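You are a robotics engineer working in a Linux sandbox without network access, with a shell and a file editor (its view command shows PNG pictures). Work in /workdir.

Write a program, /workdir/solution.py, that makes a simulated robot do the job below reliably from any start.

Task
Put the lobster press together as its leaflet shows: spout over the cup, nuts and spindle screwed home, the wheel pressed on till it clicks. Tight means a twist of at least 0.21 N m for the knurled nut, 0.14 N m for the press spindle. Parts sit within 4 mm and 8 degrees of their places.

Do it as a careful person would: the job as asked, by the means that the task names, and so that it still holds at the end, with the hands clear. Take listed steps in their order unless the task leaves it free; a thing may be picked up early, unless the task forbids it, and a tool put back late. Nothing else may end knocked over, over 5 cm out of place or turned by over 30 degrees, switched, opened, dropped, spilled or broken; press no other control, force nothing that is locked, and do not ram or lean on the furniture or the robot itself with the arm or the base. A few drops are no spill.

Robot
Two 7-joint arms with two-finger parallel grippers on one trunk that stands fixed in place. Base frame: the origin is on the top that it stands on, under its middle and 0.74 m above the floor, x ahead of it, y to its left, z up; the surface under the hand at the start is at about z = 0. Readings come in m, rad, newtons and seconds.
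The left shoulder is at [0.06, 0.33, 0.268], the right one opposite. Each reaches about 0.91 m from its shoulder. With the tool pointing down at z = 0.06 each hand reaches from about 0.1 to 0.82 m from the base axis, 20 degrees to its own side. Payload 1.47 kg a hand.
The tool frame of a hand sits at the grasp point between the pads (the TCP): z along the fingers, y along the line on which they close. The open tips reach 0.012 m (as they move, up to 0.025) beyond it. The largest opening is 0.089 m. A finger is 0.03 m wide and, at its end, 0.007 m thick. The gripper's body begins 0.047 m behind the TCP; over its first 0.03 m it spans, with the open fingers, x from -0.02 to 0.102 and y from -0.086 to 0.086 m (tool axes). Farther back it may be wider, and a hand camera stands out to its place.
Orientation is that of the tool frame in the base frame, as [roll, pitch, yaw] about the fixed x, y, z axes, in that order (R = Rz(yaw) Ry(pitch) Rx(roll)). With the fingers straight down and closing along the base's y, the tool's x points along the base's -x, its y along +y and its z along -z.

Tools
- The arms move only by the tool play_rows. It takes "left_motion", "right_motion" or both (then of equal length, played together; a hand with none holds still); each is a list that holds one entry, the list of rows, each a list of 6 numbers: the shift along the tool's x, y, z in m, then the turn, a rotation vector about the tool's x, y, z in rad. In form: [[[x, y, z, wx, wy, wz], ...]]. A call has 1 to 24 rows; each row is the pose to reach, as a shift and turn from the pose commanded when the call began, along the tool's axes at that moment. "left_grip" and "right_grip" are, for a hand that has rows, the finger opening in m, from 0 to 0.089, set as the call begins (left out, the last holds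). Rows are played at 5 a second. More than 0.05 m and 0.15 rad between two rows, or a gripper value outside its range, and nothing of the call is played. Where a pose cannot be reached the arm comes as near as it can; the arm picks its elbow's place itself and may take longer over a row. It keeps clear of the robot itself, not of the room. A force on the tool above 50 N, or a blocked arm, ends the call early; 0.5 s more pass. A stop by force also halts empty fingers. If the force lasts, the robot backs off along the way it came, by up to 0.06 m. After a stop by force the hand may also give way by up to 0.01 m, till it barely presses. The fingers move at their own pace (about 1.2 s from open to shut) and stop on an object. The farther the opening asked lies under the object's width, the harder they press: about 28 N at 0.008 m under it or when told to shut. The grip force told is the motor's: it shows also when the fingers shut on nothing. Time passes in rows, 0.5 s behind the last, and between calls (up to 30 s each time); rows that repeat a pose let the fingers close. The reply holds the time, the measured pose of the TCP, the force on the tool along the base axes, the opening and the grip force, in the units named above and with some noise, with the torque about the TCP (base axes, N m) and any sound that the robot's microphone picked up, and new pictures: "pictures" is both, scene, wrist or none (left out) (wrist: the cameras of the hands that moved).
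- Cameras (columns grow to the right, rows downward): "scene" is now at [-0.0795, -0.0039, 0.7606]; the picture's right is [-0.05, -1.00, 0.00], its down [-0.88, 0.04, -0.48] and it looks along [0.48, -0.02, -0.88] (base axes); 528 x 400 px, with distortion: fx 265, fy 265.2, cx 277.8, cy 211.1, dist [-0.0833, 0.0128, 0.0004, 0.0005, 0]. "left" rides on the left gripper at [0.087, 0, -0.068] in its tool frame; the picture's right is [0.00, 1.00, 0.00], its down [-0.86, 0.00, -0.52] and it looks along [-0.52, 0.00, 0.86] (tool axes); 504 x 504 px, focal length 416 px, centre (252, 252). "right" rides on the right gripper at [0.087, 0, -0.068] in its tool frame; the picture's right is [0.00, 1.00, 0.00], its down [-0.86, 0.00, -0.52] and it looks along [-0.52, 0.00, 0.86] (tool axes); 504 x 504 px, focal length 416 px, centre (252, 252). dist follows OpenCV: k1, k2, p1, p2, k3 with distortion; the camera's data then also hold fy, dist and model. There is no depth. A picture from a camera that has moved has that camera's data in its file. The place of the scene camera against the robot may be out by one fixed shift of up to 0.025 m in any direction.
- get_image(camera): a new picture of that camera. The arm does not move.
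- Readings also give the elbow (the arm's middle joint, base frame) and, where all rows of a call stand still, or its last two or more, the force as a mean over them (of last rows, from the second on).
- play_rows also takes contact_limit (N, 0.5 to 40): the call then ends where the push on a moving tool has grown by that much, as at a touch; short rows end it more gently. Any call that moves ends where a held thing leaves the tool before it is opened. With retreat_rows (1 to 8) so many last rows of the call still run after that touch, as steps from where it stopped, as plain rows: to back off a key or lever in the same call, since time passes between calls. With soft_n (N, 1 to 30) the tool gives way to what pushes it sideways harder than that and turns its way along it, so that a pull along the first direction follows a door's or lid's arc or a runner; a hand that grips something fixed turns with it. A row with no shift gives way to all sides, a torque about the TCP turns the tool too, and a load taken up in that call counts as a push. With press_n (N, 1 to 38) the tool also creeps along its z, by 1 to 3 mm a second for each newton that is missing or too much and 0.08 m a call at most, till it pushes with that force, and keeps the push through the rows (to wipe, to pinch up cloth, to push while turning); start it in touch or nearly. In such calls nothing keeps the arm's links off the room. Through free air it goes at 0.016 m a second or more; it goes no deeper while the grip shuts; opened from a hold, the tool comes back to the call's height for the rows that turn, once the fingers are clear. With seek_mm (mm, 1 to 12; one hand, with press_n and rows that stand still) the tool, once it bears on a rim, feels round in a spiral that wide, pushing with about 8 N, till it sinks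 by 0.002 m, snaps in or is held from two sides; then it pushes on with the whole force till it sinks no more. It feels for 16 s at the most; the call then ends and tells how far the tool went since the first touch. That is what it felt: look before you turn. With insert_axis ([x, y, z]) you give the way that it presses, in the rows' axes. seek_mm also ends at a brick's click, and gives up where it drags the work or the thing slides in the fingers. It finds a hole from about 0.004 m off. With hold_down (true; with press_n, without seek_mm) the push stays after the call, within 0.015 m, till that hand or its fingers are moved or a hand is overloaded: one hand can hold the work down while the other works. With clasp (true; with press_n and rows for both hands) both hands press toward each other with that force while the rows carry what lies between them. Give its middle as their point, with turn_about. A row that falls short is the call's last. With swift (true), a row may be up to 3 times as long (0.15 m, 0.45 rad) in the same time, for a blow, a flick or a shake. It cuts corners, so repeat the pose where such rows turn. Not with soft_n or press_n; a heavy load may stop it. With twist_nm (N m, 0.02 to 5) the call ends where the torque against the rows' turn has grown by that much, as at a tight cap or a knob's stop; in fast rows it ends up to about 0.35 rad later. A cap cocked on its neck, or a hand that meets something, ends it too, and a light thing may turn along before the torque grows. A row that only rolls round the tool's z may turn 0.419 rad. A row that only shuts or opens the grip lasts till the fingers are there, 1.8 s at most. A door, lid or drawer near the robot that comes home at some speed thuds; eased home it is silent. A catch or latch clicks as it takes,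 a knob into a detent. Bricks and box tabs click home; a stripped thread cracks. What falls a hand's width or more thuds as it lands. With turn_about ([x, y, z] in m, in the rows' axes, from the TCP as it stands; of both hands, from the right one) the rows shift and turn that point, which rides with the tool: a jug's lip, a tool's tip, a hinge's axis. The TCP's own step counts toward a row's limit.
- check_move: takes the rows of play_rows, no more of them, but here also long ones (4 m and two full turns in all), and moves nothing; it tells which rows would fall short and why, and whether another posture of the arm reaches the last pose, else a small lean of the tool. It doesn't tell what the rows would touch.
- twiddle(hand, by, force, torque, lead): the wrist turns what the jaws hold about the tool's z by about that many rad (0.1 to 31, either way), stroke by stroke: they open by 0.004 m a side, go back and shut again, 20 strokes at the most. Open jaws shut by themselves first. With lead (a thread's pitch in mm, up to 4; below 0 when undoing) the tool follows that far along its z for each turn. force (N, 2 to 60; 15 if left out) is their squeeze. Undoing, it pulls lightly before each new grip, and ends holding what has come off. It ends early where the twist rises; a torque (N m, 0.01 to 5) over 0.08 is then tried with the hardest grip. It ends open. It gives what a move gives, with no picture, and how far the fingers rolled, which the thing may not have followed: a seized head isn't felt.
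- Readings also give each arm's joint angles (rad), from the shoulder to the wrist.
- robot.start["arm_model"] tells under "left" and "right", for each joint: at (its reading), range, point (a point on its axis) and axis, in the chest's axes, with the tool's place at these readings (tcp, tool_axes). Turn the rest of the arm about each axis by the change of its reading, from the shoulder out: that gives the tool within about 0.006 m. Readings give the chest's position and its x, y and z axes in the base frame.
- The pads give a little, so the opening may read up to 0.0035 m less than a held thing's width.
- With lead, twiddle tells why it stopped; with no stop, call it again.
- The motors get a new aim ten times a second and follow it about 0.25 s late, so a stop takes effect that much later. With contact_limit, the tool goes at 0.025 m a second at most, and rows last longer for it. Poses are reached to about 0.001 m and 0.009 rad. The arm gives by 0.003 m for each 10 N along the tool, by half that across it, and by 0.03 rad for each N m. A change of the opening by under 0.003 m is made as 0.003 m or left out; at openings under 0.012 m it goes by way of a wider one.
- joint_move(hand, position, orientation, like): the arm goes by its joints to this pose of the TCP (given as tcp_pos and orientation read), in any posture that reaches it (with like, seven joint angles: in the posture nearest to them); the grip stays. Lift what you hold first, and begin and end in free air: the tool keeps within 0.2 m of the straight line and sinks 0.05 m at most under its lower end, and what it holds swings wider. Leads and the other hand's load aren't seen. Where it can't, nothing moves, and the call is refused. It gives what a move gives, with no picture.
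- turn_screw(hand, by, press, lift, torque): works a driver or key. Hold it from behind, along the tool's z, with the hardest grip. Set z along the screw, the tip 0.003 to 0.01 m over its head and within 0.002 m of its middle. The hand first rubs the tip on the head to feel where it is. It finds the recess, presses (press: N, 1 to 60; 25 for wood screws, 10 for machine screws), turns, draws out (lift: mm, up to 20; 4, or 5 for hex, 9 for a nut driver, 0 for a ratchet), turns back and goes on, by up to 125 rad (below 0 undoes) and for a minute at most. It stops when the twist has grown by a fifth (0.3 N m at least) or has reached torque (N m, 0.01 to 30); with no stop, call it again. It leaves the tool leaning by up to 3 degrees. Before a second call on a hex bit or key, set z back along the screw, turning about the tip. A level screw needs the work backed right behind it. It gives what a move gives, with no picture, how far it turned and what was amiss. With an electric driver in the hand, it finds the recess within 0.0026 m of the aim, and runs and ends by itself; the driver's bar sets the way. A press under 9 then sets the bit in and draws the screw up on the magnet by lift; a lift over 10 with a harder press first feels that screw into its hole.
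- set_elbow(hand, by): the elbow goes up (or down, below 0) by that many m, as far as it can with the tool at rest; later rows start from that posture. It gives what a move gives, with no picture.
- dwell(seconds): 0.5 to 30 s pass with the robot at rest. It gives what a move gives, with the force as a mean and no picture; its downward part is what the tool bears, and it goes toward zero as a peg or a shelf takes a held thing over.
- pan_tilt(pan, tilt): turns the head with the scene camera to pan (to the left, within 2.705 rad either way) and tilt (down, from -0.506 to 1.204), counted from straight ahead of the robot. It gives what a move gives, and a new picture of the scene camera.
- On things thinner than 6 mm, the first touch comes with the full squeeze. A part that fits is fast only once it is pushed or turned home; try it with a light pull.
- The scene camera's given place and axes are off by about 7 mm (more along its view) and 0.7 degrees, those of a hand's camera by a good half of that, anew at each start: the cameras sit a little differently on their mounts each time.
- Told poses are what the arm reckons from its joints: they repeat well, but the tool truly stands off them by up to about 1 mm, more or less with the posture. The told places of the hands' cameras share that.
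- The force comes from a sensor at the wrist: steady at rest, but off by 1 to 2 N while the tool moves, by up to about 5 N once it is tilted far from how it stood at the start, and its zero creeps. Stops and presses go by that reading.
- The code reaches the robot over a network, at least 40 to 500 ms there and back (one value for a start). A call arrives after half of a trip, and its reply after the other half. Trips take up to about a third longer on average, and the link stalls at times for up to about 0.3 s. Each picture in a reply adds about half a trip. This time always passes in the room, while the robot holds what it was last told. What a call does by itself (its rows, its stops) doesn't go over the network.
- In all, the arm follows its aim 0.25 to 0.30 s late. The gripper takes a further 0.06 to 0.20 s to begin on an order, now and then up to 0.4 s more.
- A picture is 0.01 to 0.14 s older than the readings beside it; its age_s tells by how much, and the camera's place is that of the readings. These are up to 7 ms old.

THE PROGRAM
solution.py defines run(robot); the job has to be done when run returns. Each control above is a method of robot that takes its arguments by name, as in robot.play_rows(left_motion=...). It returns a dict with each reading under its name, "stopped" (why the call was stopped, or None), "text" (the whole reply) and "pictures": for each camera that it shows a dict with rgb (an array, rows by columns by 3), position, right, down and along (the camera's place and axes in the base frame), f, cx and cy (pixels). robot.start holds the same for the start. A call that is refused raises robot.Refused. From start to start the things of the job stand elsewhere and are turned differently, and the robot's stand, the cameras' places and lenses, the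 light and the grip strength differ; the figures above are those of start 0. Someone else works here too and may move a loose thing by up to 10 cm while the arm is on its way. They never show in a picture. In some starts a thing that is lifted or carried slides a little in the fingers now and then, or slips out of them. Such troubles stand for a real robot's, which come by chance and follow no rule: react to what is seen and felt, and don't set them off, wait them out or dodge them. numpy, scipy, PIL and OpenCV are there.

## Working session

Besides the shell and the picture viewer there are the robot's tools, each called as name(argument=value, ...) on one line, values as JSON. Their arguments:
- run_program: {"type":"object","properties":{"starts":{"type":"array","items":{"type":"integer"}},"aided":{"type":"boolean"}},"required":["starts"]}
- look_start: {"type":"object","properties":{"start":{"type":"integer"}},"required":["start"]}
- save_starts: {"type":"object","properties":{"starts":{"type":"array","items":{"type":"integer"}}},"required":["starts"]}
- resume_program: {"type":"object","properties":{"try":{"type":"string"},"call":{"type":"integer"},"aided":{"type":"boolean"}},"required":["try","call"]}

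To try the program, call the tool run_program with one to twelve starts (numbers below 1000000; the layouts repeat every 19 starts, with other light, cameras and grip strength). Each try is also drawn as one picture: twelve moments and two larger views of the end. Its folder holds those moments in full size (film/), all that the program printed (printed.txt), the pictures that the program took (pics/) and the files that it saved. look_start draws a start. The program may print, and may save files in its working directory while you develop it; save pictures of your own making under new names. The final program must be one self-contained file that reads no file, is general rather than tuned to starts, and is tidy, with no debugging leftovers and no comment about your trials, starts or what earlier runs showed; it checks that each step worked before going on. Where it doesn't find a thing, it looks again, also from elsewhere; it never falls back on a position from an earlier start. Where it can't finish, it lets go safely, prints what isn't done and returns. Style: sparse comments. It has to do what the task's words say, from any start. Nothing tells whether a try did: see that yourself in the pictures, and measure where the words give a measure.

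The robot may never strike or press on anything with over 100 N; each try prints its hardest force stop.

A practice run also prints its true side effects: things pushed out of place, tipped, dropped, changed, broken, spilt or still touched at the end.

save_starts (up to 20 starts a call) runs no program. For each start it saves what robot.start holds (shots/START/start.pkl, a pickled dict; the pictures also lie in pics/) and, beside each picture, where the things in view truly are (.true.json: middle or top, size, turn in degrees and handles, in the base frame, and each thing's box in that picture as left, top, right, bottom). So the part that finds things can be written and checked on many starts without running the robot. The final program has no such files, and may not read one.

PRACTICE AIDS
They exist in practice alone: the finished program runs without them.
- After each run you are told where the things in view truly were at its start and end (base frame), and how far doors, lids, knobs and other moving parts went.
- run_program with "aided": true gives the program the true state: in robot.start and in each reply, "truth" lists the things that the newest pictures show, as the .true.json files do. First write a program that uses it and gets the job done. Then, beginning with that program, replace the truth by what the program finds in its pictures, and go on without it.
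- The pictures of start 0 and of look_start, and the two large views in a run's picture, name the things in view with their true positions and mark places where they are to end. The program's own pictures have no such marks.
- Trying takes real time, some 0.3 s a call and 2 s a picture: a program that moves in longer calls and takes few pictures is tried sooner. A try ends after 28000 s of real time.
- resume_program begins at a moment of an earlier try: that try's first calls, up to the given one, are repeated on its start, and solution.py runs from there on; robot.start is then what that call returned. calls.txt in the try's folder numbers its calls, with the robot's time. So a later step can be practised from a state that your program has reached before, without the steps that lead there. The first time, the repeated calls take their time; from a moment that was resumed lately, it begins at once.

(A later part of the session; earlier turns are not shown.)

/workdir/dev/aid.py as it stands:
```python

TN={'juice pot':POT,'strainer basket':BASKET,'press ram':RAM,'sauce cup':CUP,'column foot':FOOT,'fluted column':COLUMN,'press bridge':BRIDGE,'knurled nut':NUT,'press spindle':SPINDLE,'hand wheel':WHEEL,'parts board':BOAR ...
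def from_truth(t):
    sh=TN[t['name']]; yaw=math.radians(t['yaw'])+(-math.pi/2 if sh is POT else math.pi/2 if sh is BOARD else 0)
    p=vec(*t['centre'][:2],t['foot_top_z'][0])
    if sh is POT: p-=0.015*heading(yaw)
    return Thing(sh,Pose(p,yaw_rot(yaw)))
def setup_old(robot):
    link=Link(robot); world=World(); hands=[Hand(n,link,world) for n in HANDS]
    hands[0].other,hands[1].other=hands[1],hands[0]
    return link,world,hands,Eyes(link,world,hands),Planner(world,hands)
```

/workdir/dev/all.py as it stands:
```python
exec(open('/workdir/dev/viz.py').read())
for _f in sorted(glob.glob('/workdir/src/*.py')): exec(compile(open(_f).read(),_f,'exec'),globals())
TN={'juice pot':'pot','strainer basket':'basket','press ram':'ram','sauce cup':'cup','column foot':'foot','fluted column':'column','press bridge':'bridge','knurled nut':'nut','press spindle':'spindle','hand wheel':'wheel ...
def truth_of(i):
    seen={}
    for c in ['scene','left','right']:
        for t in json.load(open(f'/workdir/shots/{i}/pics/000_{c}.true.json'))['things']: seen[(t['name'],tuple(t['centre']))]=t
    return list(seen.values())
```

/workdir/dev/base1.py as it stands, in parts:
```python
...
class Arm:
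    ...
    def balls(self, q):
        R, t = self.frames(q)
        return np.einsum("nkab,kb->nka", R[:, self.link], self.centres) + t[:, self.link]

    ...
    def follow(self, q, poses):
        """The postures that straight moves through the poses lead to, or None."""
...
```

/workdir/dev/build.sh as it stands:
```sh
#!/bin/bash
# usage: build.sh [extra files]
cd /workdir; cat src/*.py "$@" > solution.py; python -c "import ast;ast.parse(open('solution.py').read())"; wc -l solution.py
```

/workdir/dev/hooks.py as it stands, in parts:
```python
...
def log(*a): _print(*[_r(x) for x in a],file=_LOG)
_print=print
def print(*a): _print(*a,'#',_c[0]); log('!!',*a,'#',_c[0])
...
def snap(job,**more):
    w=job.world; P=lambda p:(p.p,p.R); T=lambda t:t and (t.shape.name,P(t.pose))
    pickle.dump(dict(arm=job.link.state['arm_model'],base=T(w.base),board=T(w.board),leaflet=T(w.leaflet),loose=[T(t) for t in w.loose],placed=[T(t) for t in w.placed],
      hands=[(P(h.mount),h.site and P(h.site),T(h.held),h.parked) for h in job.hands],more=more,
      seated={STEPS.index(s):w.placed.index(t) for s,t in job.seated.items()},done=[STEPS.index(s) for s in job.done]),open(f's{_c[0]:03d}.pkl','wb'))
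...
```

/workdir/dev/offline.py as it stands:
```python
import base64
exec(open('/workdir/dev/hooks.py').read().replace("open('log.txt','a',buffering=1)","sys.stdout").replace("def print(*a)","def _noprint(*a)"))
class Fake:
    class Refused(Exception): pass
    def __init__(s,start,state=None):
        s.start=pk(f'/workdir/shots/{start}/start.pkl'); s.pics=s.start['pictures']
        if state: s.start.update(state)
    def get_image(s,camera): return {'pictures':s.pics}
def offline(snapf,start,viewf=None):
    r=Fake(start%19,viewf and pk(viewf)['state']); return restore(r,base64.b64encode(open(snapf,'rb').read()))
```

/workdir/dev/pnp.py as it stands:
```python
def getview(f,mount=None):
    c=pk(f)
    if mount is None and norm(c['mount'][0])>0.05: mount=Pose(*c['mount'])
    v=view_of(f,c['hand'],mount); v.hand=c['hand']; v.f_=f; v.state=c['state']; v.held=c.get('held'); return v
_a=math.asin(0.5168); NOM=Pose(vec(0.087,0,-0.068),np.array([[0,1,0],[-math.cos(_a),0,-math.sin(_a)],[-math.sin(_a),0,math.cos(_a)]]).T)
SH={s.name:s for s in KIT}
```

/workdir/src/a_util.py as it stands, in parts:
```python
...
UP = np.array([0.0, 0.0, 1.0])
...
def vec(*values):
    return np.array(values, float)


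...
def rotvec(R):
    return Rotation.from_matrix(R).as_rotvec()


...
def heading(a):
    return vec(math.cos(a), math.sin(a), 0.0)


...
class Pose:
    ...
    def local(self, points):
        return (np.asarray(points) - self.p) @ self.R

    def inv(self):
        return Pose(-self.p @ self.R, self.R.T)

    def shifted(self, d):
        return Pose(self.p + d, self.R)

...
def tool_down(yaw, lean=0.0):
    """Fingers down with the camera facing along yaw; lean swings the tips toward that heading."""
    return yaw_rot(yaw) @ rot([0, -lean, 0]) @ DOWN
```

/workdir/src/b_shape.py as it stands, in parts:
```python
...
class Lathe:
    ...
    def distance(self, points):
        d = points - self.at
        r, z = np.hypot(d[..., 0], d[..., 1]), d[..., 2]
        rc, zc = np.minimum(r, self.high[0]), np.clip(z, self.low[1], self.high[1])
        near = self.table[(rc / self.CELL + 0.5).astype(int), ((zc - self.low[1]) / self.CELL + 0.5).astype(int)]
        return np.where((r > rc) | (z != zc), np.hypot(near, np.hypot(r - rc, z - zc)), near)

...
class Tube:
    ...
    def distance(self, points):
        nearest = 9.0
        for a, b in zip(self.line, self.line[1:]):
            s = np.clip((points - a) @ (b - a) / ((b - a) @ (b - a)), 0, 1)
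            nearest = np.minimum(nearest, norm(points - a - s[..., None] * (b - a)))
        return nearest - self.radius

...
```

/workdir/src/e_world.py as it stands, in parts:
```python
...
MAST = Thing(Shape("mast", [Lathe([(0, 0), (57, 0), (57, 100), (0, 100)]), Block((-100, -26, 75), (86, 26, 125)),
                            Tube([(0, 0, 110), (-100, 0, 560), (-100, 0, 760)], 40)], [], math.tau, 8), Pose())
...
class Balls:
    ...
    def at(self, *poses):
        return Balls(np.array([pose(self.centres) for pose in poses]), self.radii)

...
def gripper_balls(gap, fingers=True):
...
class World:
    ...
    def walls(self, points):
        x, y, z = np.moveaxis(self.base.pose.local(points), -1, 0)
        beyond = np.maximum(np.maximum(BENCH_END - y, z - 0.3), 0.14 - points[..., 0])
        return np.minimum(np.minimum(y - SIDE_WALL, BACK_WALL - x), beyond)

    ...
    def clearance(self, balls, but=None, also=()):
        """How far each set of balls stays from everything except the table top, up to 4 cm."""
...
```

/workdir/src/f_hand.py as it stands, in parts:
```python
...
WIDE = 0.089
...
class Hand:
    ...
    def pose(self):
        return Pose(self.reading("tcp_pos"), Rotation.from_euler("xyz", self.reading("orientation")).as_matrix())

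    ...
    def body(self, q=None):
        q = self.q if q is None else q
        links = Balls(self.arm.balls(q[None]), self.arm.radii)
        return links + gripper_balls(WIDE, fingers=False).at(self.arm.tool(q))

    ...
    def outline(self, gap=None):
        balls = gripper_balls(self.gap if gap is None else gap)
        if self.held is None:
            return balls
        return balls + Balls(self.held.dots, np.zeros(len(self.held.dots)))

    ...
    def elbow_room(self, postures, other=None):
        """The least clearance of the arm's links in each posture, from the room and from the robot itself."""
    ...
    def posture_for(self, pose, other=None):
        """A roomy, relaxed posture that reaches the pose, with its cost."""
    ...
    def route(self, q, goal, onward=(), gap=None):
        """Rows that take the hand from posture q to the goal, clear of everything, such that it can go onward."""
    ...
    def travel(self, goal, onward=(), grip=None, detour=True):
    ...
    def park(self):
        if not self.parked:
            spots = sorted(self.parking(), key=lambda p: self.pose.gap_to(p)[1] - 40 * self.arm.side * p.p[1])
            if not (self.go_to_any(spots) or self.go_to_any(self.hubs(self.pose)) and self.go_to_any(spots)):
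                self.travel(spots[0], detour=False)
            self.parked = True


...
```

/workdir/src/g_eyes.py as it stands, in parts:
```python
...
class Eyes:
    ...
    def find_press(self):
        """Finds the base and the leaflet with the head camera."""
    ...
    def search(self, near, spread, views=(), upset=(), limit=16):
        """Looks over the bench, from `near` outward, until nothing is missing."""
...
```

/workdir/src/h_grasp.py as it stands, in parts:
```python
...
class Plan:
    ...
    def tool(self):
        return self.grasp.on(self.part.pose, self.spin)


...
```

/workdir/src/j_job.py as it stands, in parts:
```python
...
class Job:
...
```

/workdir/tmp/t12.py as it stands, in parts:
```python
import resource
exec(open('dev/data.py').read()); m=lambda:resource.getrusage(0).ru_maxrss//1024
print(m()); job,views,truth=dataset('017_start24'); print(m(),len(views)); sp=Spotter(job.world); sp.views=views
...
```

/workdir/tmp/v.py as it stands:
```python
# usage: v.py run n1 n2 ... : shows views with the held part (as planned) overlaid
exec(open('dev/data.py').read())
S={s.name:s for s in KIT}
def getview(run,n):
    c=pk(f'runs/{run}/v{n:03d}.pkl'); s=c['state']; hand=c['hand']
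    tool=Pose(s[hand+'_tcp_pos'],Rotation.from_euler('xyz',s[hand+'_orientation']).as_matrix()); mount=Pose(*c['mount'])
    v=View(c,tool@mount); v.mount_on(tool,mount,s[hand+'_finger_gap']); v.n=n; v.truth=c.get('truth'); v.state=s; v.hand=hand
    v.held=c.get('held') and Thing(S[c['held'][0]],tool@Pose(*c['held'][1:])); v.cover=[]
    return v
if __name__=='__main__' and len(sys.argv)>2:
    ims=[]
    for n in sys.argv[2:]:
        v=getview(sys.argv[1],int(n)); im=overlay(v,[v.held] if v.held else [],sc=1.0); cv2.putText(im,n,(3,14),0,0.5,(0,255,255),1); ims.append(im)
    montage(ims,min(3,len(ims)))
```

```bash
cd /workdir; grep -A9 -B6 "slipped" runs/021_start16/log.txt | cut -c1-250; grep -B3 -A12 "no longer" runs/021_start4/log.txt | cut -c1-250;  grep -A32 "== bridge" runs/021_start15/log.txt | head -28 | cut -c1-200; python tmp/v.py 021_start8 17 20 22 24 31 36
```

```text
   inspect [-0.204, 0.0334, -0.0537] 0.006 0.714 0.943 30
== foot right cost 3.889 lean 0.35 False # 131
   confirm [-0.1349, -0.7298, 0.1545] 0.767 0.0 1.0 31
   confirm [-0.0093, -0.1808, 0.8095] 0.749 0.0 1.0 32
    gripped # 139 t 380.7 [0.3, -0.3, -0.2] [-4.0, 1.0, -2.0] F [0.4, -0.3, -0.2] gap 30.8 []
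  call 141 play_rows t 386.7 stopped in row 17 (right hand): the held thing left the tool; the commanded pose is now the measured one thud
!! The foot: slipped out of the fingers. # 141
  search views 33 34 cpu 12.254 t 407.8 [('foot', [392.9, 152.3, 16.0], 1.571, 0.73)] missing []
== foot right cost 3.963 lean 0.6 True # 146
   confirm [-0.5131, -0.176, -0.1955] 0.72 1.571 1.0 35
   confirm [0.2792, 0.1275, 0.6636] 0.742 1.57 1.0 36
    gripped # 154 t 430.4 [-0.7, 0.8, -0.0] [3.0, -3.0, -4.0] F [1.7, 1.0, 2.1] gap 30.8 []
   inhand [-0.1165, -0.0869, 0.5343] [-0.6542, -0.5189, 0.4748] 0.67 31.956 37
   inhand [-0.4564, -0.0856, 0.8819] [-3.7, -3.4, 2.8] 0.685 34.059 37
   TRUE-before [-1.0, -0.4, 0.7] TRUE-est [-0.8904, -0.3618, 0.161] tilt true 180 est 0.2
    entered # 162 t 445.5 [-0.5, -0.0, 137.9] [1.0, -3.0, 1.0] F [-0.1, -1.5, -0.9] gap 30.8 []
--
   inspect [-0.0813, -0.5648, -0.082] 0.002 0.741 1.0 62
== spindle right cost 0.305 lean 0.0 True # 329
   confirm [-0.8692, -0.7196, -0.1034] 0.837 0.0 1.0 63
   confirm [0.2194, 0.1335, 0.1222] 0.736 0.0 1.0 64
    gripped # 337 t 1086.7 [-0.1, 0.3, -0.2] [0.0, 4.0, -0.0] F [0.5, 0.0, 0.2] gap 27.6 []
  call 338 play_rows t 1088.3 stopped in row 6 (right hand): the held thing left the tool; the commanded pose is now the measured one None
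!! The spindle: slipped out of the fingers. # 338
  search views 65 66 cpu 1.983 t 1095.7 [('spindle', [496.6, -278.3, 28.6], 0.0, 0.829)] missing []
== spindle right cost 0.148 lean 0.0 True # 342
   confirm [-0.1013, -0.4243, 0.1961] 0.844 0.0 1.0 67
   confirm [0.1005, -0.1177, 0.1839] 0.799 0.0 1.0 68
    gripped # 349 t 1112.7 [-0.1, 0.1, 0.8] [-0.0, 9.0, -1.0] F [-0.1, 0.3, 0.3] gap 27.6 []
   inhand [-0.4555, -0.2932, 0.3239] [1.4, 0.8, 0.0] 0.786 38.014 69
   inhand [-0.7915, -0.3539, 0.7743] [4.3, 8.5, -0.1] 0.795 39.674 69
   TRUE-before [-0.3404, -0.3647, -0.0476] TRUE-est [0.1152, -0.0716, -0.3716] tilt true 1 est 0.7
    entered # 355 t 1124.3 [0.4, 0.3, 8.4] [1.0, 5.0, -0.0] F [0.4, 0.0, -0.8] gap 27.6 []
== pot left cost 0.552 lean 0.0 True # 44
   confirm [-0.2109, -0.3744, 0.9695] 0.738 0.001 0.991 15
   confirm [0.0004, 0.0071, 0.0146] 0.46 0.001 0.835 16
!! The pot: is no longer where it was. # 50
  search views 17 18 cpu 5.593 t 142.6 [('pot', [424.1, 160.3, 33.5], 3.14, 0.629)] missing []
== pot left cost 0.0 lean 0.0 False # 54
   confirm [0.5122, 0.206, -0.5088] 0.892 0.001 1.0 19
   confirm [-0.0866, -0.0259, 0.1162] 0.86 0.002 1.0 20
    gripped # 61 t 163.2 [-0.1, -0.2, 0.2] [-0.0, 2.0, -1.0] F [0.1, 0.0, 0.3] gap 80.9 []
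   inhand [-0.0253, 0.0073, 0.104] [-0.1675, -0.2523, -0.0072] 0.849 81.164 21
   inhand [-0.0303, 0.0081, 0.1067] [-0.2265, -0.3342, -0.0742] 0.85 81.207 21
   TRUE-before [0.2917, -0.5386, -0.5714] TRUE-est [0.317, -0.5459, -0.6754] tilt true 0 est 0.0
!! The pot: the basket had to be set down elsewhere first. # 70
!! The pot: can't be grasped where it seems to be. # 70
  search views 22 23 cpu 5.097 t 184.1 [('pot', [427.0, 160.5, 32.3], 0.001, 0.693)] missing []
== pot left cost 0.193 lean 0.0 True # 74
== bridge left cost 1.922 lean 0.0 True # 200
   confirm [-2.2, -0.4, -0.2] 0.816 0.07 0.884 49
!! The bridge: lies otherwise than it seemed. # 204
== bridge left cost 0.662 lean 0.0 True # 204
   confirm [0.7913, 0.155, -0.0254] 0.872 0.127 0.884 50
   confirm [-0.1373, 0.2896, -0.9271] 0.771 0.144 0.915 51
!! The bridge: lies otherwise than it seemed. # 209
== bridge left cost 1.105 lean 0.0 True # 209
   confirm [-0.8, -0.4, 1.3] 0.82 0.072 0.875 52
!! The bridge: lies otherwise than it seemed. # 211
== bridge left cost 0.645 lean 0.0 True # 211
   confirm [1.1, -0.3, -0.0] 0.902 0.134 0.915 53
   confirm [-0.1, 0.4, -1.1] 0.823 0.143 0.912 54
!! The bridge: lies otherwise than it seemed. # 216
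== bridge left cost 1.07 lean 0.0 True # 216
   confirm [-1.0, -0.5, 1.3] 0.826 0.074 0.875 55
!! The bridge: lies otherwise than it seemed. # 218
== bridge left cost 0.643 lean 0.0 True # 218
   confirm [0.384, 0.0791, -0.5664] 0.885 0.131 0.884 56
   confirm [0.0451, 0.2493, -0.4091] 0.827 0.128 0.893 57
    gripped # 225 t 534.9 [0.3, 0.1, -0.3] [2.0, -3.0, -0.0] F [1.1, -0.3, 0.2] gap 30.4 []
   inhand [-0.267, -0.0188, 0.7099] [0.1942, 0.7268, 0.9475] 0.69 41.514 58
   inhand [-0.2772, -0.0367, 0.8096] [2.3, 3.4, 1.3] 0.713 43.1 58
   TRUE-before [0.0122, 0.1602, 0.7673] TRUE-est [0.2792, 0.1791, 0.0574] tilt true 1 est 0.1
    entered # 233 t 548.8 [0.2, 0.5, 20.3] [-1.0, -2.0, -5.0] F [0.5, -0.7, -3.0] gap 29.9 []
    slid # 234 t 550.6 [0.4, -0.4, 10.3] [-1.0, -2.0, -5.0] F [0.7, -3.1, -3.7] gap 29.9 ['stopped in row 4']
    slid # 237 t 554.2 [0.7, -0.1, 8.3] [-6.0, -3.0, -4.0] F [-1.5, -1.4, 2.8] gap 29.9 []
    slid # 240 t 557.8 [0.8, 0.0, 8.0] [-8.0, -2.0, -3.0] F [-3.1, 1.6, 6.6] gap 29.9 []
```

View /workdir/tmp/a.png

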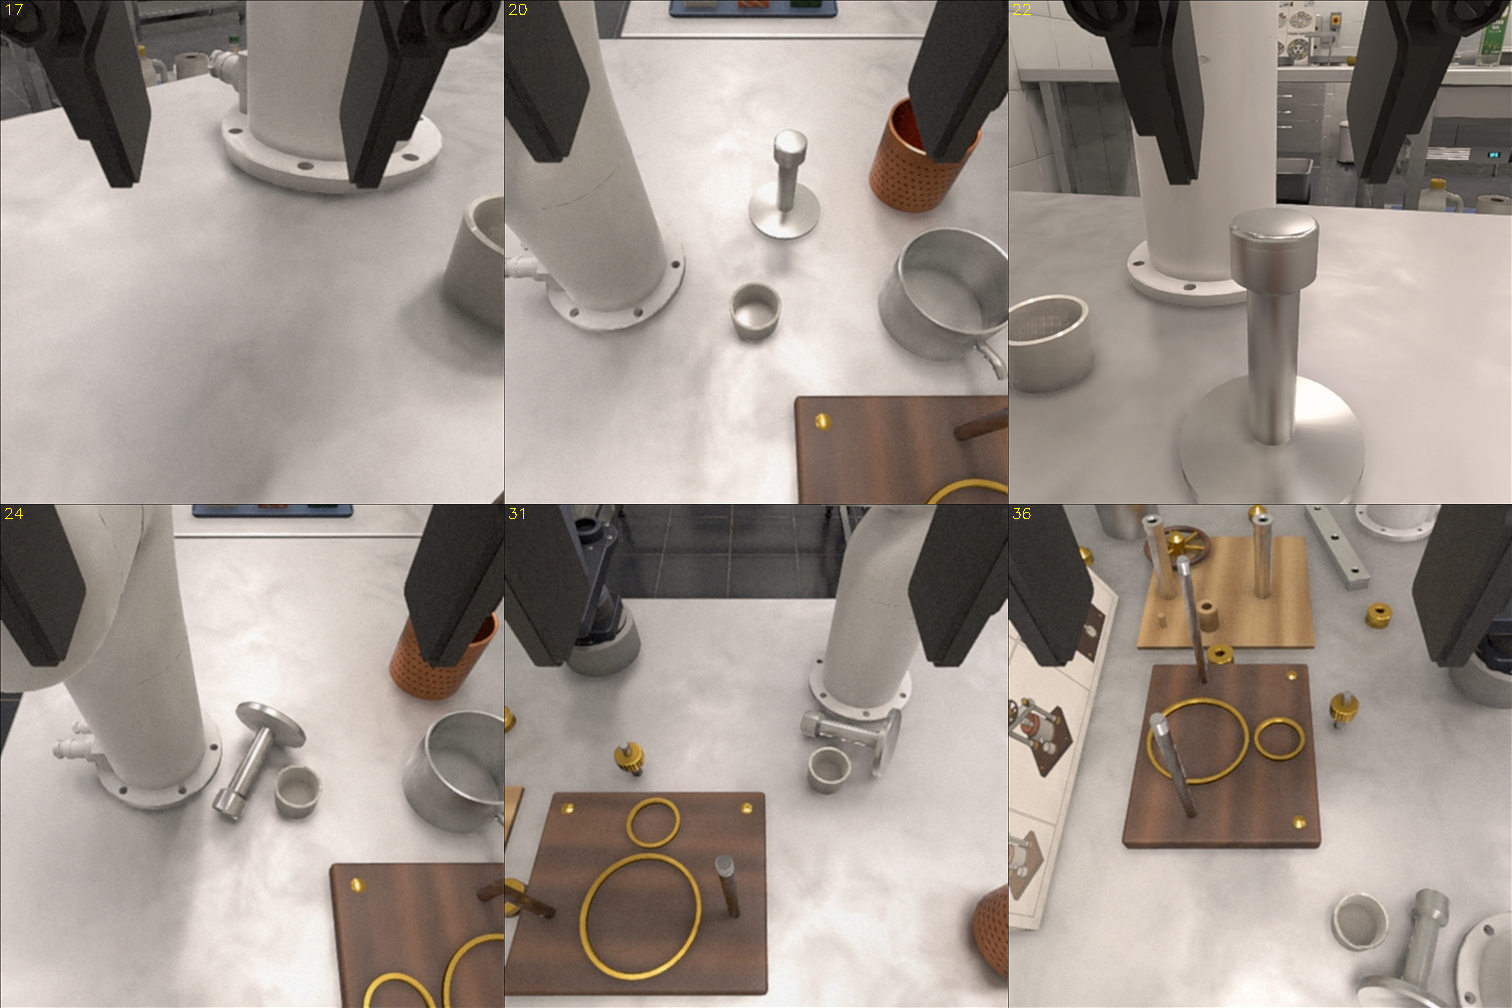

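```bash
cd /workdir; ls runs/021_start13/s0*.pkl | head -3; cat > dev/p_self.py <<'E'
def run(robot):
    job=Job(robot); job.eyes.find_press(); out=[]; rng=np.random.default_rng(1); shown=0
    for h in job.hands:
        h.other.park()
        for name,target in (('other',h.other.arm.foot),('own',h.arm.foot),('mast',vec(0,0,0))):
            for k in range(12):
                for _ in range(200):
                    bearing=rng.uniform(-0.3,1.2)*(h.arm.side if name=='other' else -h.arm.side) if name!='mast' else rng.uniform(-0.8,0.8)
                    R=tool_down(rng.uniform(0,math.tau),rng.choice([0,0,0.35,-0.35,0.6,-0.6])); z=rng.uniform(0.15,0.25)
                    a=Pose(target+heading(bearing)*(0.33 if name=='own' else 0.27)+UP*z,R)
                    if h.posture_for(a)[1]<1.5 and h.world.clearance(h.outline().at(a))[0]>0.03 and h.route(h.q,a): break
                else: continue
                try: h.travel(a,detour=False)
                except Setback as e: log('travel',e); continue
                rows=[h.pose.shifted(-heading(bearing)*0.01*i) for i in range(1,25)]; back=h.pose.inv()
                r=robot.check_move(**{f'{h.name}_motion':[[[float(x) for x in (*d.p,*rotvec(d.R))] for d in (back@p for p in rows)]]})
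                if shown<2: _print({k:v for k,v in r.items() if k!='pictures'}); shown+=1
                out.append(dict(hand=h.name,name=name,q=h.q,oq=h.other.q,rows=[(p.p,p.R) for p in rows],text=r['text']))
    pickle.dump(out,open('self.pkl','wb')); snap(job)
E
dev/build.sh dev/hooks.py dev/p_self.py; python tmp/v.py 021_start16 29 37 36
```

```text
runs/021_start13/s036.pkl
runs/021_start13/s054.pkl
runs/021_start13/s074.pkl
2171 solution.py
```

run_program(starts=[13], aided=true)

```text
start 13: the program ran to its end; ended at 538 s after 172 calls; force stops 0; side effects: none; picture: runs/022_start13/film.png
truly, at the start (base frame, m): juice pot middle [0.452, 0.333, 0.033], turned 3.0 degrees; press ram middle [0.179, 0.101, 0.049], turned 26.0 degrees; sauce cup middle [0.352, 0.331, 0.016], turned 131.0 degrees; column foot middle [0.641, -0.192, 0.009], turned -103.0 degrees; fluted column middle [0.446, -0.078, 0.058], turned -90.0 degrees; column foot middle [0.164, 0.009, 0.009], turned -22.0 degrees; fluted column middle [0.446, -0.138, 0.058], turned -90.0 degrees; press bridge middle [0.33, -0.328, 0.009], turned -14.0 degrees; knurled nut middle [0.354, -0.019, 0.013], turned 19.0 degrees; knurled nut middle [0.156, -0.101, 0.013], turned -73.0 degrees; press spindle middle [0.456, 0.126, 0.029], turned -15.0 degrees; hand wheel middle [0.418, -0.213, 0.022], turned -90.0 degrees; parts board middle [0.366, -0.158, 0.019], turned -90.0 degrees; lobster press leaflet middle [0.62, 0.102, 0.133], turned -91.0 degrees
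truly, at the end (base frame, m): juice pot middle [0.452, 0.333, 0.033], turned 3.0 degrees; press ram middle [0.179, 0.101, 0.049], turned 26.0 degrees; sauce cup middle [0.352, 0.331, 0.016], turned 131.0 degrees; column foot middle [0.641, -0.192, 0.009], turned -103.0 degrees; fluted column middle [0.446, -0.078, 0.058], turned -90.0 degrees; column foot middle [0.164, 0.009, 0.009], turned -22.0 degrees; fluted column middle [0.446, -0.138, 0.058], turned -90.0 degrees; press bridge middle [0.33, -0.328, 0.009], turned -14.0 degrees; knurled nut middle [0.354, -0.019, 0.013], turned 19.0 degrees; knurled nut middle [0.156, -0.101, 0.013], turned -73.0 degrees; press spindle middle [0.456, 0.126, 0.029], turned -15.0 degrees; hand wheel middle [0.418, -0.213, 0.022], turned -90.0 degrees; parts board middle [0.366, -0.158, 0.019], turned -90.0 degrees; lobster press leaflet middle [0.62, 0.102, 0.133], turned -91.0 degrees
22], 'size': [0.103, 0.103, 0.027], 'yaw': -90.0, 'tilt': 0, 'foot_top_z': [0.008, 0.035]}, {'name': 'parts board', 'centre': [0.366, -0.158, 0.019], 'size': [0.23, 0.22, 0.038], 'yaw': -90.0, 'tilt': 0, 'foot_top_z': [0.0, 0.038]}]}
{'stopped': None, 'text': 'left hand would fall short: row 17, 18, 19, 20, 21, 22, 23, 24 (row 17: the arm would meet the other arm; short by 0.011 m and 0.0 rad; no clear posture reaches the last pose from here)', 'left hand would fall short': 'row 17, 18, 19, 20, 21, 22, 23, 24 (row 17: the arm would meet the other arm; short by 0.011 m and 0.0 rad; no clear posture reaches the last pose from here)', 'truth': [{'name': 'juice pot', 'centre': [0.452, 0.333, 0.033], 'size': [0.092, 0.122, 0.066], 'yaw': 3.0, 'tilt': 0, 'foot_top_z': [0.0, 0.066]}, {'name': 'press ram', 'centre': [0.179, 0.101, 0.049], 'size': [0.073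, 0.073, 0.098], 'yaw': 26.0, 'tilt': 0, 'foot_top_z': [0.0, 0.098]}, {'name': 'sauce cup', 'centre': [0.352, 0.331, 0.016], 'size': [0.042, 0.042, 0.031], 'yaw': 131.0, 'tilt': 0, 'foot_top_z': [0.0, 0.031]}, {'name': 'column foot', 'centre': [0.641, -0.192, 0.009], 'size': [0.032, 0.032, 0.018], 'yaw': -103.0, 'tilt': 0, 'foot_top_z': [0.0, 0.018]}, {'name': 'fluted column', 'centre': [0.446, -0.078, 0.058], 'size': [0.022, 0.022, 0.1], 'yaw': -90.0, 'tilt': 0, 'foot_top_z': [0.008, 0.108]}, {'name': 'column foot', 'centre': [0.164, 0.009, 0.009], 'size': [0.032, 0.032, 0.018], 'yaw': -22.0, 'tilt': 0, 'foot_top_z': [0.0, 0.018]}, {'name': 'fluted column', 'centre': [0.446, -0.138, 0.058], 'size': [0.022, 0.022, 0.1], 'yaw': -90.0, 'tilt': 0, 'foot_top_z': [0.008, 0.108]}, {'name': 'press bridge', 'centre': [0.33, -0.328, 0.009], 'size': [0.196, 0.03, 0.018], 'yaw': -14.0, 'tilt': 0, 'foot_top_z': [0.0, 0.018]}, {'name': 'knurled nut', 'centre': [0.354, -0.019, 0.013], 'size': [0.029, 0.029, 0.025], 'yaw': 19.0, 'tilt': 0, 'foot_top_z': [0.0, 0.025]}, {'name': 'knurled nut', 'centre': [0.156, -0.101, 0.013], 'size': [0.029, 0.029, 0.025], 'yaw': -73.0, 'tilt': 0, 'foot_top_z': [0.0, 0.025]}, {'name': 'press spindle', 'centre': [0.456, 0.126, 0.029], 'size': [0.028, 0.028, 0.058], 'yaw': -15.0, 'tilt': 0, 'foot_top_z': [0.0, 0.058]}, {'name': 'hand wheel', 'centre': [0.418, -0.213, 0.022], 'size': [0.103, 0.103, 0.027], 'yaw': -90.0, 'tilt': 0, 'foot_top_z': [0.008, 0.035]}, {'name': 'parts board', 'centre': [0.366, -0.158, 0.019], 'size': [0.23, 0.22, 0.038], 'yaw': -90.0, 'tilt': 0, 'foot_top_z': [0.0, 0.038]}]}
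```

View /workdir/tmp/a.png

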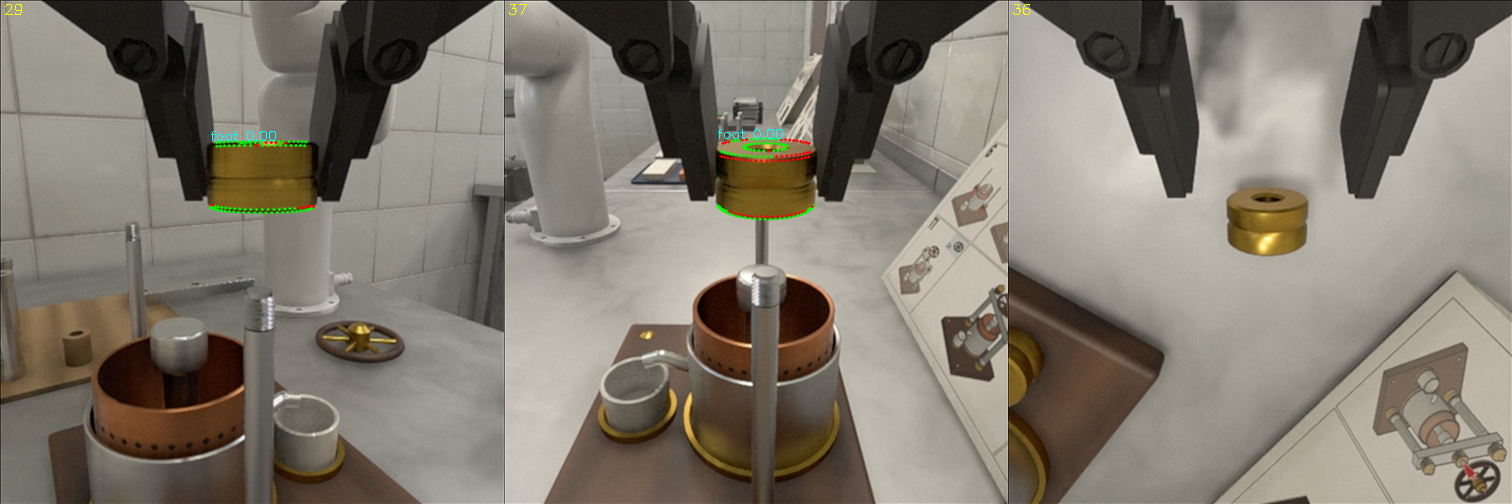

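```bash
cd /workdir; cat > tmp/t13.py <<'E'
import re
exec(open('dev/data.py').read())
job,more=offline(glob.glob('runs/022_start13/s1*.pkl')[0],13); H={h.name:h for h in job.hands}
for o in pk('runs/022_start13/self.pkl'):
    h=H[o['hand']]; m=re.search(r'\(row (\d+): (.*?); short by (\S+)',o['text']); k=int(m[1])-1 if m else 24
    rows=[Pose(*r) for r in o['rows']]; s=''
    for kk in (k-1,):
        path=h.arm.follow(o['q'],rows[:kk+1]) if kk>=0 else [o['q']]
        if path is None: s+='nofollow'; continue
        q=path[-1]; c=h.arm.balls(q[None])[0]; r=h.arm.radii; g=gripper_balls(WIDE).at(h.arm.tool(q)); gc=g.centres[0]
        ob=h.other.body(o['oq']); own=Balls(c[:13],r[:13]); trunk=Balls(c[:9],r[:9])
        def d(t,cc,rr): x=t.distance(cc)-rr; return f'{x.min()*1000:4.0f}'+(f'@{x.argmin()}' if len(cc)<30 else '@'+str((h.arm.tool(q).local(cc[x.argmin()])*1000).round().astype(int).tolist()).replace(' ',''))
        if o['name']=='own': s+=f' hand {d(own,gc,g.radii)} wrist {d(own,c[21:],r[21:])} fore {d(trunk,c[16:21],r[16:21])} er {h.elbow_room(q[None],ob)[0]*1000:.0f}'
        else: s+=f' other: hand {d(ob,gc,g.radii)} arm {d(ob,c[9:],r[9:])} mast: hand {d(MAST,gc,g.radii)} arm {d(MAST,c[9:],r[9:])}'
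    print(o['hand'][0],o['name'],k,m[2][-18:] if m else 'ok',m and m[3],s)
E
python tmp/t13.py; grep -c . runs/022_start13/log.txt; grep "travel\|reach\|REF" runs/022_start13/log.txt | cut -c1-200
```

```text
l other 15 meet the other arm 0.005  other: hand   28@[-5,57,-36] arm   43@13 mast: hand  272@[-13,-48,9] arm  177@2
l other 16 meet the other arm 0.011  other: hand   13@[-44,-9,-96] arm   35@13 mast: hand  230@[0,-78,-71] arm  182@2
l other 12 meet the other arm 0.004  other: hand   13@[0,78,-71] arm   71@13 mast: hand  244@[-44,9,-96] arm  223@9
l other 5 meet the other arm 0.004  other: hand   51@[0,12,-172] arm   18@13 mast: hand  262@[0,-12,-172] arm  181@9
l other 17 meet the other arm 0.005  other: hand    7@[-44,9,-112] arm   17@13 mast: hand  262@[0,-78,-71] arm  159@2
l other 10 meet the other arm 0.005  other: hand   16@[0,-78,-71] arm   78@14 mast: hand  218@[13,-48,9] arm  192@2
l other 5 meet the other arm 0.009  other: hand   -3@[0,-12,-172] arm  -14@13 mast: hand   98@[0,78,-71] arm   87@12
l other 10 meet the other arm 0.011  other: hand   11@[0,-78,-71] arm   98@11 mast: hand  165@[13,48,9] arm  208@4
l other 12 e arm is stretched 0.011 nofollow
l other 12 meet the other arm 0.005  other: hand   11@[0,-78,-71] arm   63@13 mast: hand  179@[94,0,-83] arm  247@9
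l other 17 meet the other arm 0.005  other: hand   10@[94,0,-83] arm   94@13 mast: hand  219@[-3,52,-5] arm  258@4
l other 9 meet the other arm 0.006  other: hand    5@[0,-78,-71] arm   77@14 mast: hand   75@[94,0,-83] arm  110@13
l own 18 t the robot's body 0.01  hand    0@[94,0,-83] wrist   94@2 fore   62@1 er -10
l own 17 t the robot's body 0.01  hand  -14@[0,78,-71] wrist   50@2 fore   38@1 er -19
l own 22 t the robot's body 0.01  hand   -6@[-13,48,-21] wrist   89@2 fore   66@1 er -21
l own 18 t the robot's body 0.01  hand  -44@[0,66,-53] wrist   70@2 fore   55@1 er -55
l own 18 t the robot's body 0.009  hand    7@[0,-78,-71] wrist   90@2 fore   63@1 er -1
l own 20 t the robot's body 0.01  hand   11@[5,-57,-36] wrist  122@2 fore   85@1 er 6
l own 13 t the robot's body 0.005  hand    5@[0,-78,-71] wrist   78@2 fore   56@1 er -2
l own 18 t the robot's body 0.01  hand  -21@[0,17,-130] wrist   27@2 fore   20@1 er -31
l own 18 t the robot's body 0.01  hand   -2@[3,-22,-100] wrist   45@2 fore   24@1 er -12
l own 24 ok None  hand  -19@[5,-11,-69] wrist   74@2 fore   55@1 er -29
l own 21 t the robot's body 0.01  hand  -50@[0,-66,-53] wrist   78@2 fore   52@1 er -57
l own 2 t the robot's body 0.01  hand   94@[0,-12,-172] wrist   22@0 fore    4@1 er 12
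l mast 21 t the robot's body 0.009  other: hand   38@[94,0,-83] arm   42@13 mast: hand  -21@[-5,57,-36] arm   29@12
l mast 24 ok None  other: hand  114@[0,78,-71] arm  160@14 mast: hand  -16@[-44,-9,-96] arm    4@12
l mast 13 t the robot's body 0.009  other: hand  239@[-13,-48,9] arm  336@14 mast: hand   54@[0,-78,-71] arm  145@14
l mast 23 t the robot's body 0.004  other: hand  200@[-13,48,9] arm  293@14 mast: hand  -15@[-13,-48,9] arm   98@14
l mast 20 t the robot's body 0.01  other: hand   71@[0,78,-71] arm  124@13 mast: hand  -32@[0,-12,-172] arm  -40@13
l mast 20 t the robot's body 0.004  other: hand  141@[-44,-9,-96] arm  167@13 mast: hand  -26@[0,-78,-71] arm   16@12
l mast 15 t the robot's body 0.005  other: hand  158@[0,78,-71] arm  194@13 mast: hand   -6@[0,12,-172] arm  -40@13
l mast 23 t the robot's body 0.011  other: hand   85@[94,0,-83] arm  160@14 mast: hand  -26@[-13,48,9] arm   26@14
l mast 19 t the robot's body 0.008  other: hand  156@[-44,-9,-96] arm  231@14 mast: hand  -31@[0,-78,-71] arm   62@14
l mast 24 ok None  other: hand  127@[-44,-9,-96] arm  149@14 mast: hand  -25@[3,-22,-100] arm    5@14
l mast 24 ok None  other: hand  182@[-13,48,9] arm  270@14 mast: hand    0@[-13,-48,9] arm  103@14
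l mast 24 ok None  other: hand   95@[0,78,-71] arm  109@14 mast: hand   -2@[-13,48,9] arm   77@9
r other 13 meet the other arm 0.009  other: hand   11@[-44,9,-96] arm   84@14 mast: hand  175@[0,78,-71] arm  182@9
r other 4 meet the other arm 0.008  other: hand    7@[94,0,-83] arm   90@14 mast: hand  244@[94,0,-83] arm  232@2
r other 7 meet the other arm 0.004  other: hand    4@[-44,9,-96] arm   32@14 mast: hand  115@[0,78,-71] arm  118@9
r other 3 meet the other arm 0.009  other: hand   16@[0,-12,-172] arm   16@12 mast: hand  195@[-13,-48,9] arm  134@2
r other 8 meet the other arm 0.004  other: hand   12@[-44,9,-96] arm   44@14 mast: hand  217@[13,48,9] arm  177@8
r other 5 meet the other arm 0.009  other: hand    0@[94,0,-83] arm   62@14 mast: hand  199@[-13,-48,9] arm  209@9
r other 6 meet the other arm 0.006  other: hand   12@[0,-17,-130] arm   14@13 mast: hand  193@[-44,9,-96] arm  157@9
r other 6 meet the other arm 0.012  other: hand   -5@[0,78,-71] arm   16@14 mast: hand  118@[94,0,-83] arm  176@9
r other 9 meet the other arm 0.007  other: hand    7@[0,-17,-130] arm   22@14 mast: hand  258@[-44,-9,-112] arm  140@7
r other 8 meet the other arm 0.007  other: hand    8@[5,-57,-36] arm   80@14 mast: hand  121@[0,-12,-172] arm   99@13
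r other 5 meet the other arm 0.011  other: hand    2@[0,78,-71] arm   42@14 mast: hand   91@[94,0,-83] arm  120@9
r other 8 meet the other arm 0.009  other: hand    0@[0,-78,-71] arm   22@13 mast: hand  197@[-13,48,9] arm  115@7
r own 18 t the robot's body 0.01  hand   18@[0,78,-71] wrist  134@2 fore   85@1 er -131
r own 24 ok None  hand   30@[-13,48,9] wrist  126@2 fore   87@1 er -144
r own 19 t the robot's body 0.004  hand   25@[-44,9,-112] wrist   57@0 fore   41@1 er -168
r own 19 t the robot's body 0.005  hand   20@[0,-78,-71] wrist   63@0 fore   44@1 er -163
r own 24 ok None  hand   17@[-44,9,-96] wrist  101@2 fore   73@1 er -143
r own 24 ok None  hand   33@[-13,48,9] wrist  122@2 fore   83@1 er -144
r own 24 ok None  hand   22@[-13,48,9] wrist  118@2 fore   79@1 er -147
r own 20 t the robot's body 0.01  hand   24@[0,-78,-71] wrist  121@2 fore   83@1 er -127
r own 24 ok None  hand   42@[-13,48,9] wrist  133@2 fore   93@1 er 22
r mast 24 ok None nofollow
r mast 22 t the robot's body 0.009  other: hand  115@[0,78,-71] arm  147@13 mast: hand  -39@[0,-12,-172] arm  -36@13
r mast 19 t the robot's body 0.004  other: hand   97@[0,12,-172] arm   57@13 mast: hand  -27@[0,-78,-71] arm   55@12
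r mast 22 t the robot's body 0.009 nofollow
r mast 13 t the robot's body 0.01 nofollow
r mast 21 t the robot's body 0.01 nofollow
r mast 22 t the robot's body 0.011  other: hand   75@[94,0,-83] arm   72@13 mast: hand  -24@[-3,-52,-5] arm   52@14
r mast 24 ok None  other: hand  147@[0,78,-71] arm  209@14 mast: hand  -21@[94,0,-83] arm   95@14
r mast 22 t the robot's body 0.007 nofollow
r mast 23 t the robot's body 0.011  other: hand  140@[0,-78,-71] arm  208@14 mast: hand  -26@[-13,48,9] arm  102@14
r mast 17 t the robot's body 0.01  other: hand  144@[0,12,-172] arm  129@13 mast: hand  -33@[0,-12,-172] arm  -26@13
r mast 23 t the robot's body 0.01 nofollow
6
travel stopped in row 9 (right hand): the arm was blocked (upper arm on something outside); the commanded pose is now the measured one
travel stopped in row 5 (right hand): the arm was blocked (forearm on something outside); the commanded pose is now the measured one
travel stopped in row 18 (right hand): the arm was blocked (upper arm on something outside); the commanded pose is now the measured one
```

```bash
cd /workdir; cat > tmp/t14.py <<'E'
exec(open('dev/data.py').read())
job,more=offline(glob.glob('runs/022_start13/s1*.pkl')[0],13); H={h.name:h for h in job.hands}; w=job.world
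print(w.base.pose.p,w.base.pose.yaw,H['right'].arm.limits.round(2).tolist())
for o in pk('runs/022_start13/self.pkl'):
    if o['hand']!='right' or o['name']=='other': continue
    h=H[o['hand']]; c=h.arm.balls(o['q'][None])[0]; d=w.walls(c+UP*(np.arange(24)<9)[:,None])-h.arm.radii
    print(o['name'],o['q'].round(2),h.arm.tool(o['q']).p.round(2),(d.min()*1000).round(),d.argmin(),c[d.argmin()].round(2))
E
python tmp/t14.py
```

```text
[0.38258227 0.07652001 0.        ] -0.0004910090423544757 [[-3.05, 3.05], [-2.02, 2.06], [-3.05, 3.05], [-0.05, 3.16], [-3.05, 3.05], [-1.66, 3.11], [-3.05, 3.05]]
own [ 1.48 -0.47 -0.21  2.45 -0.45  1.27  1.98] [ 0.23 -0.05  0.24] 32.0 13 [ 0.14 -0.44  0.55]
own [ 1.57  0.18 -1.14  2.05  0.17  1.62 -0.02] [ 0.35 -0.17  0.19] 135.0 5 [-0.02 -0.33  0.27]
own [ 1.78 -0.47 -0.64  2.62 -0.35  0.93  0.47] [ 0.2  -0.03  0.16] 25.0 13 [ 0.18 -0.45  0.53]
own [ 2.24 -0.71 -1.    2.59 -0.67  1.09 -1.44] [ 0.19 -0.03  0.16] 21.0 13 [ 0.27 -0.45  0.46]
own [ 1.93 -0.21 -0.82  2.26 -0.11  1.38  0.16] [ 0.21 -0.04  0.19] 84.0 7 [-0.01 -0.38  0.38]
own [ 1.45  0.3  -1.28  2.07  0.22  1.6  -0.18] [ 0.38 -0.24  0.18] 136.0 3 [ 0.06 -0.33  0.27]
own [ 1.71  0.24 -1.18  2.09  0.26  1.57 -0.01] [ 0.32 -0.13  0.17] 124.0 5 [-0.02 -0.34  0.27]
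own [ 1.9  -0.45 -0.82  2.36 -0.56  1.42 -0.56] [ 0.29 -0.1   0.21] 31.0 13 [ 0.2  -0.44  0.52]
own [ 1.19  0.3  -1.4   2.03  0.2   1.67 -0.23] [ 0.39 -0.36  0.2 ] 64.0 20 [ 0.45 -0.41  0.46]
mast [ 2.18  0.55 -1.36  1.88  0.49  1.54 -0.23] [0.27 0.05 0.19] 89.0 5 [-0.01 -0.38  0.27]
mast [ 2.54 -0.06 -1.28  2.23 -0.49  1.   -1.26] [0.26 0.06 0.18] 65.0 7 [ 0.02 -0.4   0.38]
mast [ 2.17 -0.38 -0.94  2.28 -0.5   1.69 -0.25] [ 0.24 -0.11  0.22] 54.0 7 [ 0.02 -0.41  0.38]
mast [ 2.65  0.44 -1.74  2.18  1.16  1.12  1.39] [0.22 0.15 0.23] 65.0 5 [ 0.02 -0.4   0.27]
mast [ 3.    1.02 -1.96  2.63  0.64  1.12  1.2 ] [ 0.26 -0.09  0.16] 56.0 5 [ 0.05 -0.41  0.27]
mast [ 2.67  0.38 -1.66  2.26  0.47  0.97  0.2 ] [0.26 0.05 0.16] 64.0 5 [ 0.02 -0.4   0.27]
mast [ 2.21  0.36 -1.19  1.88  0.14  1.43 -0.62] [0.26 0.05 0.21] 87.0 5 [-0.   -0.38  0.27]
mast [ 2.65 -0.81 -1.65  2.19 -0.26  0.97 -1.52] [0.26 0.07 0.15] 25.0 7 [ 0.1  -0.44  0.35]
mast [ 1.73  0.11 -0.55  1.97  0.07  1.08  2.81] [0.24 0.13 0.21] 122.0 5 [-0.02 -0.34  0.27]
mast [ 1.54  0.13 -0.61  2.09  0.77  1.1   1.15] [0.24 0.13 0.2 ] 136.0 3 [ 0.06 -0.33  0.27]
mast [ 1.68 -0.35 -0.4   2.63 -0.73  1.23 -0.75] [ 0.25 -0.1   0.15] 69.0 13 [ 0.16 -0.4   0.55]
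mast [ 0.82  0.03  0.18  1.96 -0.11  1.74  2.96] [ 0.26 -0.07  0.25] 136.0 3 [ 0.06 -0.33  0.27]
```

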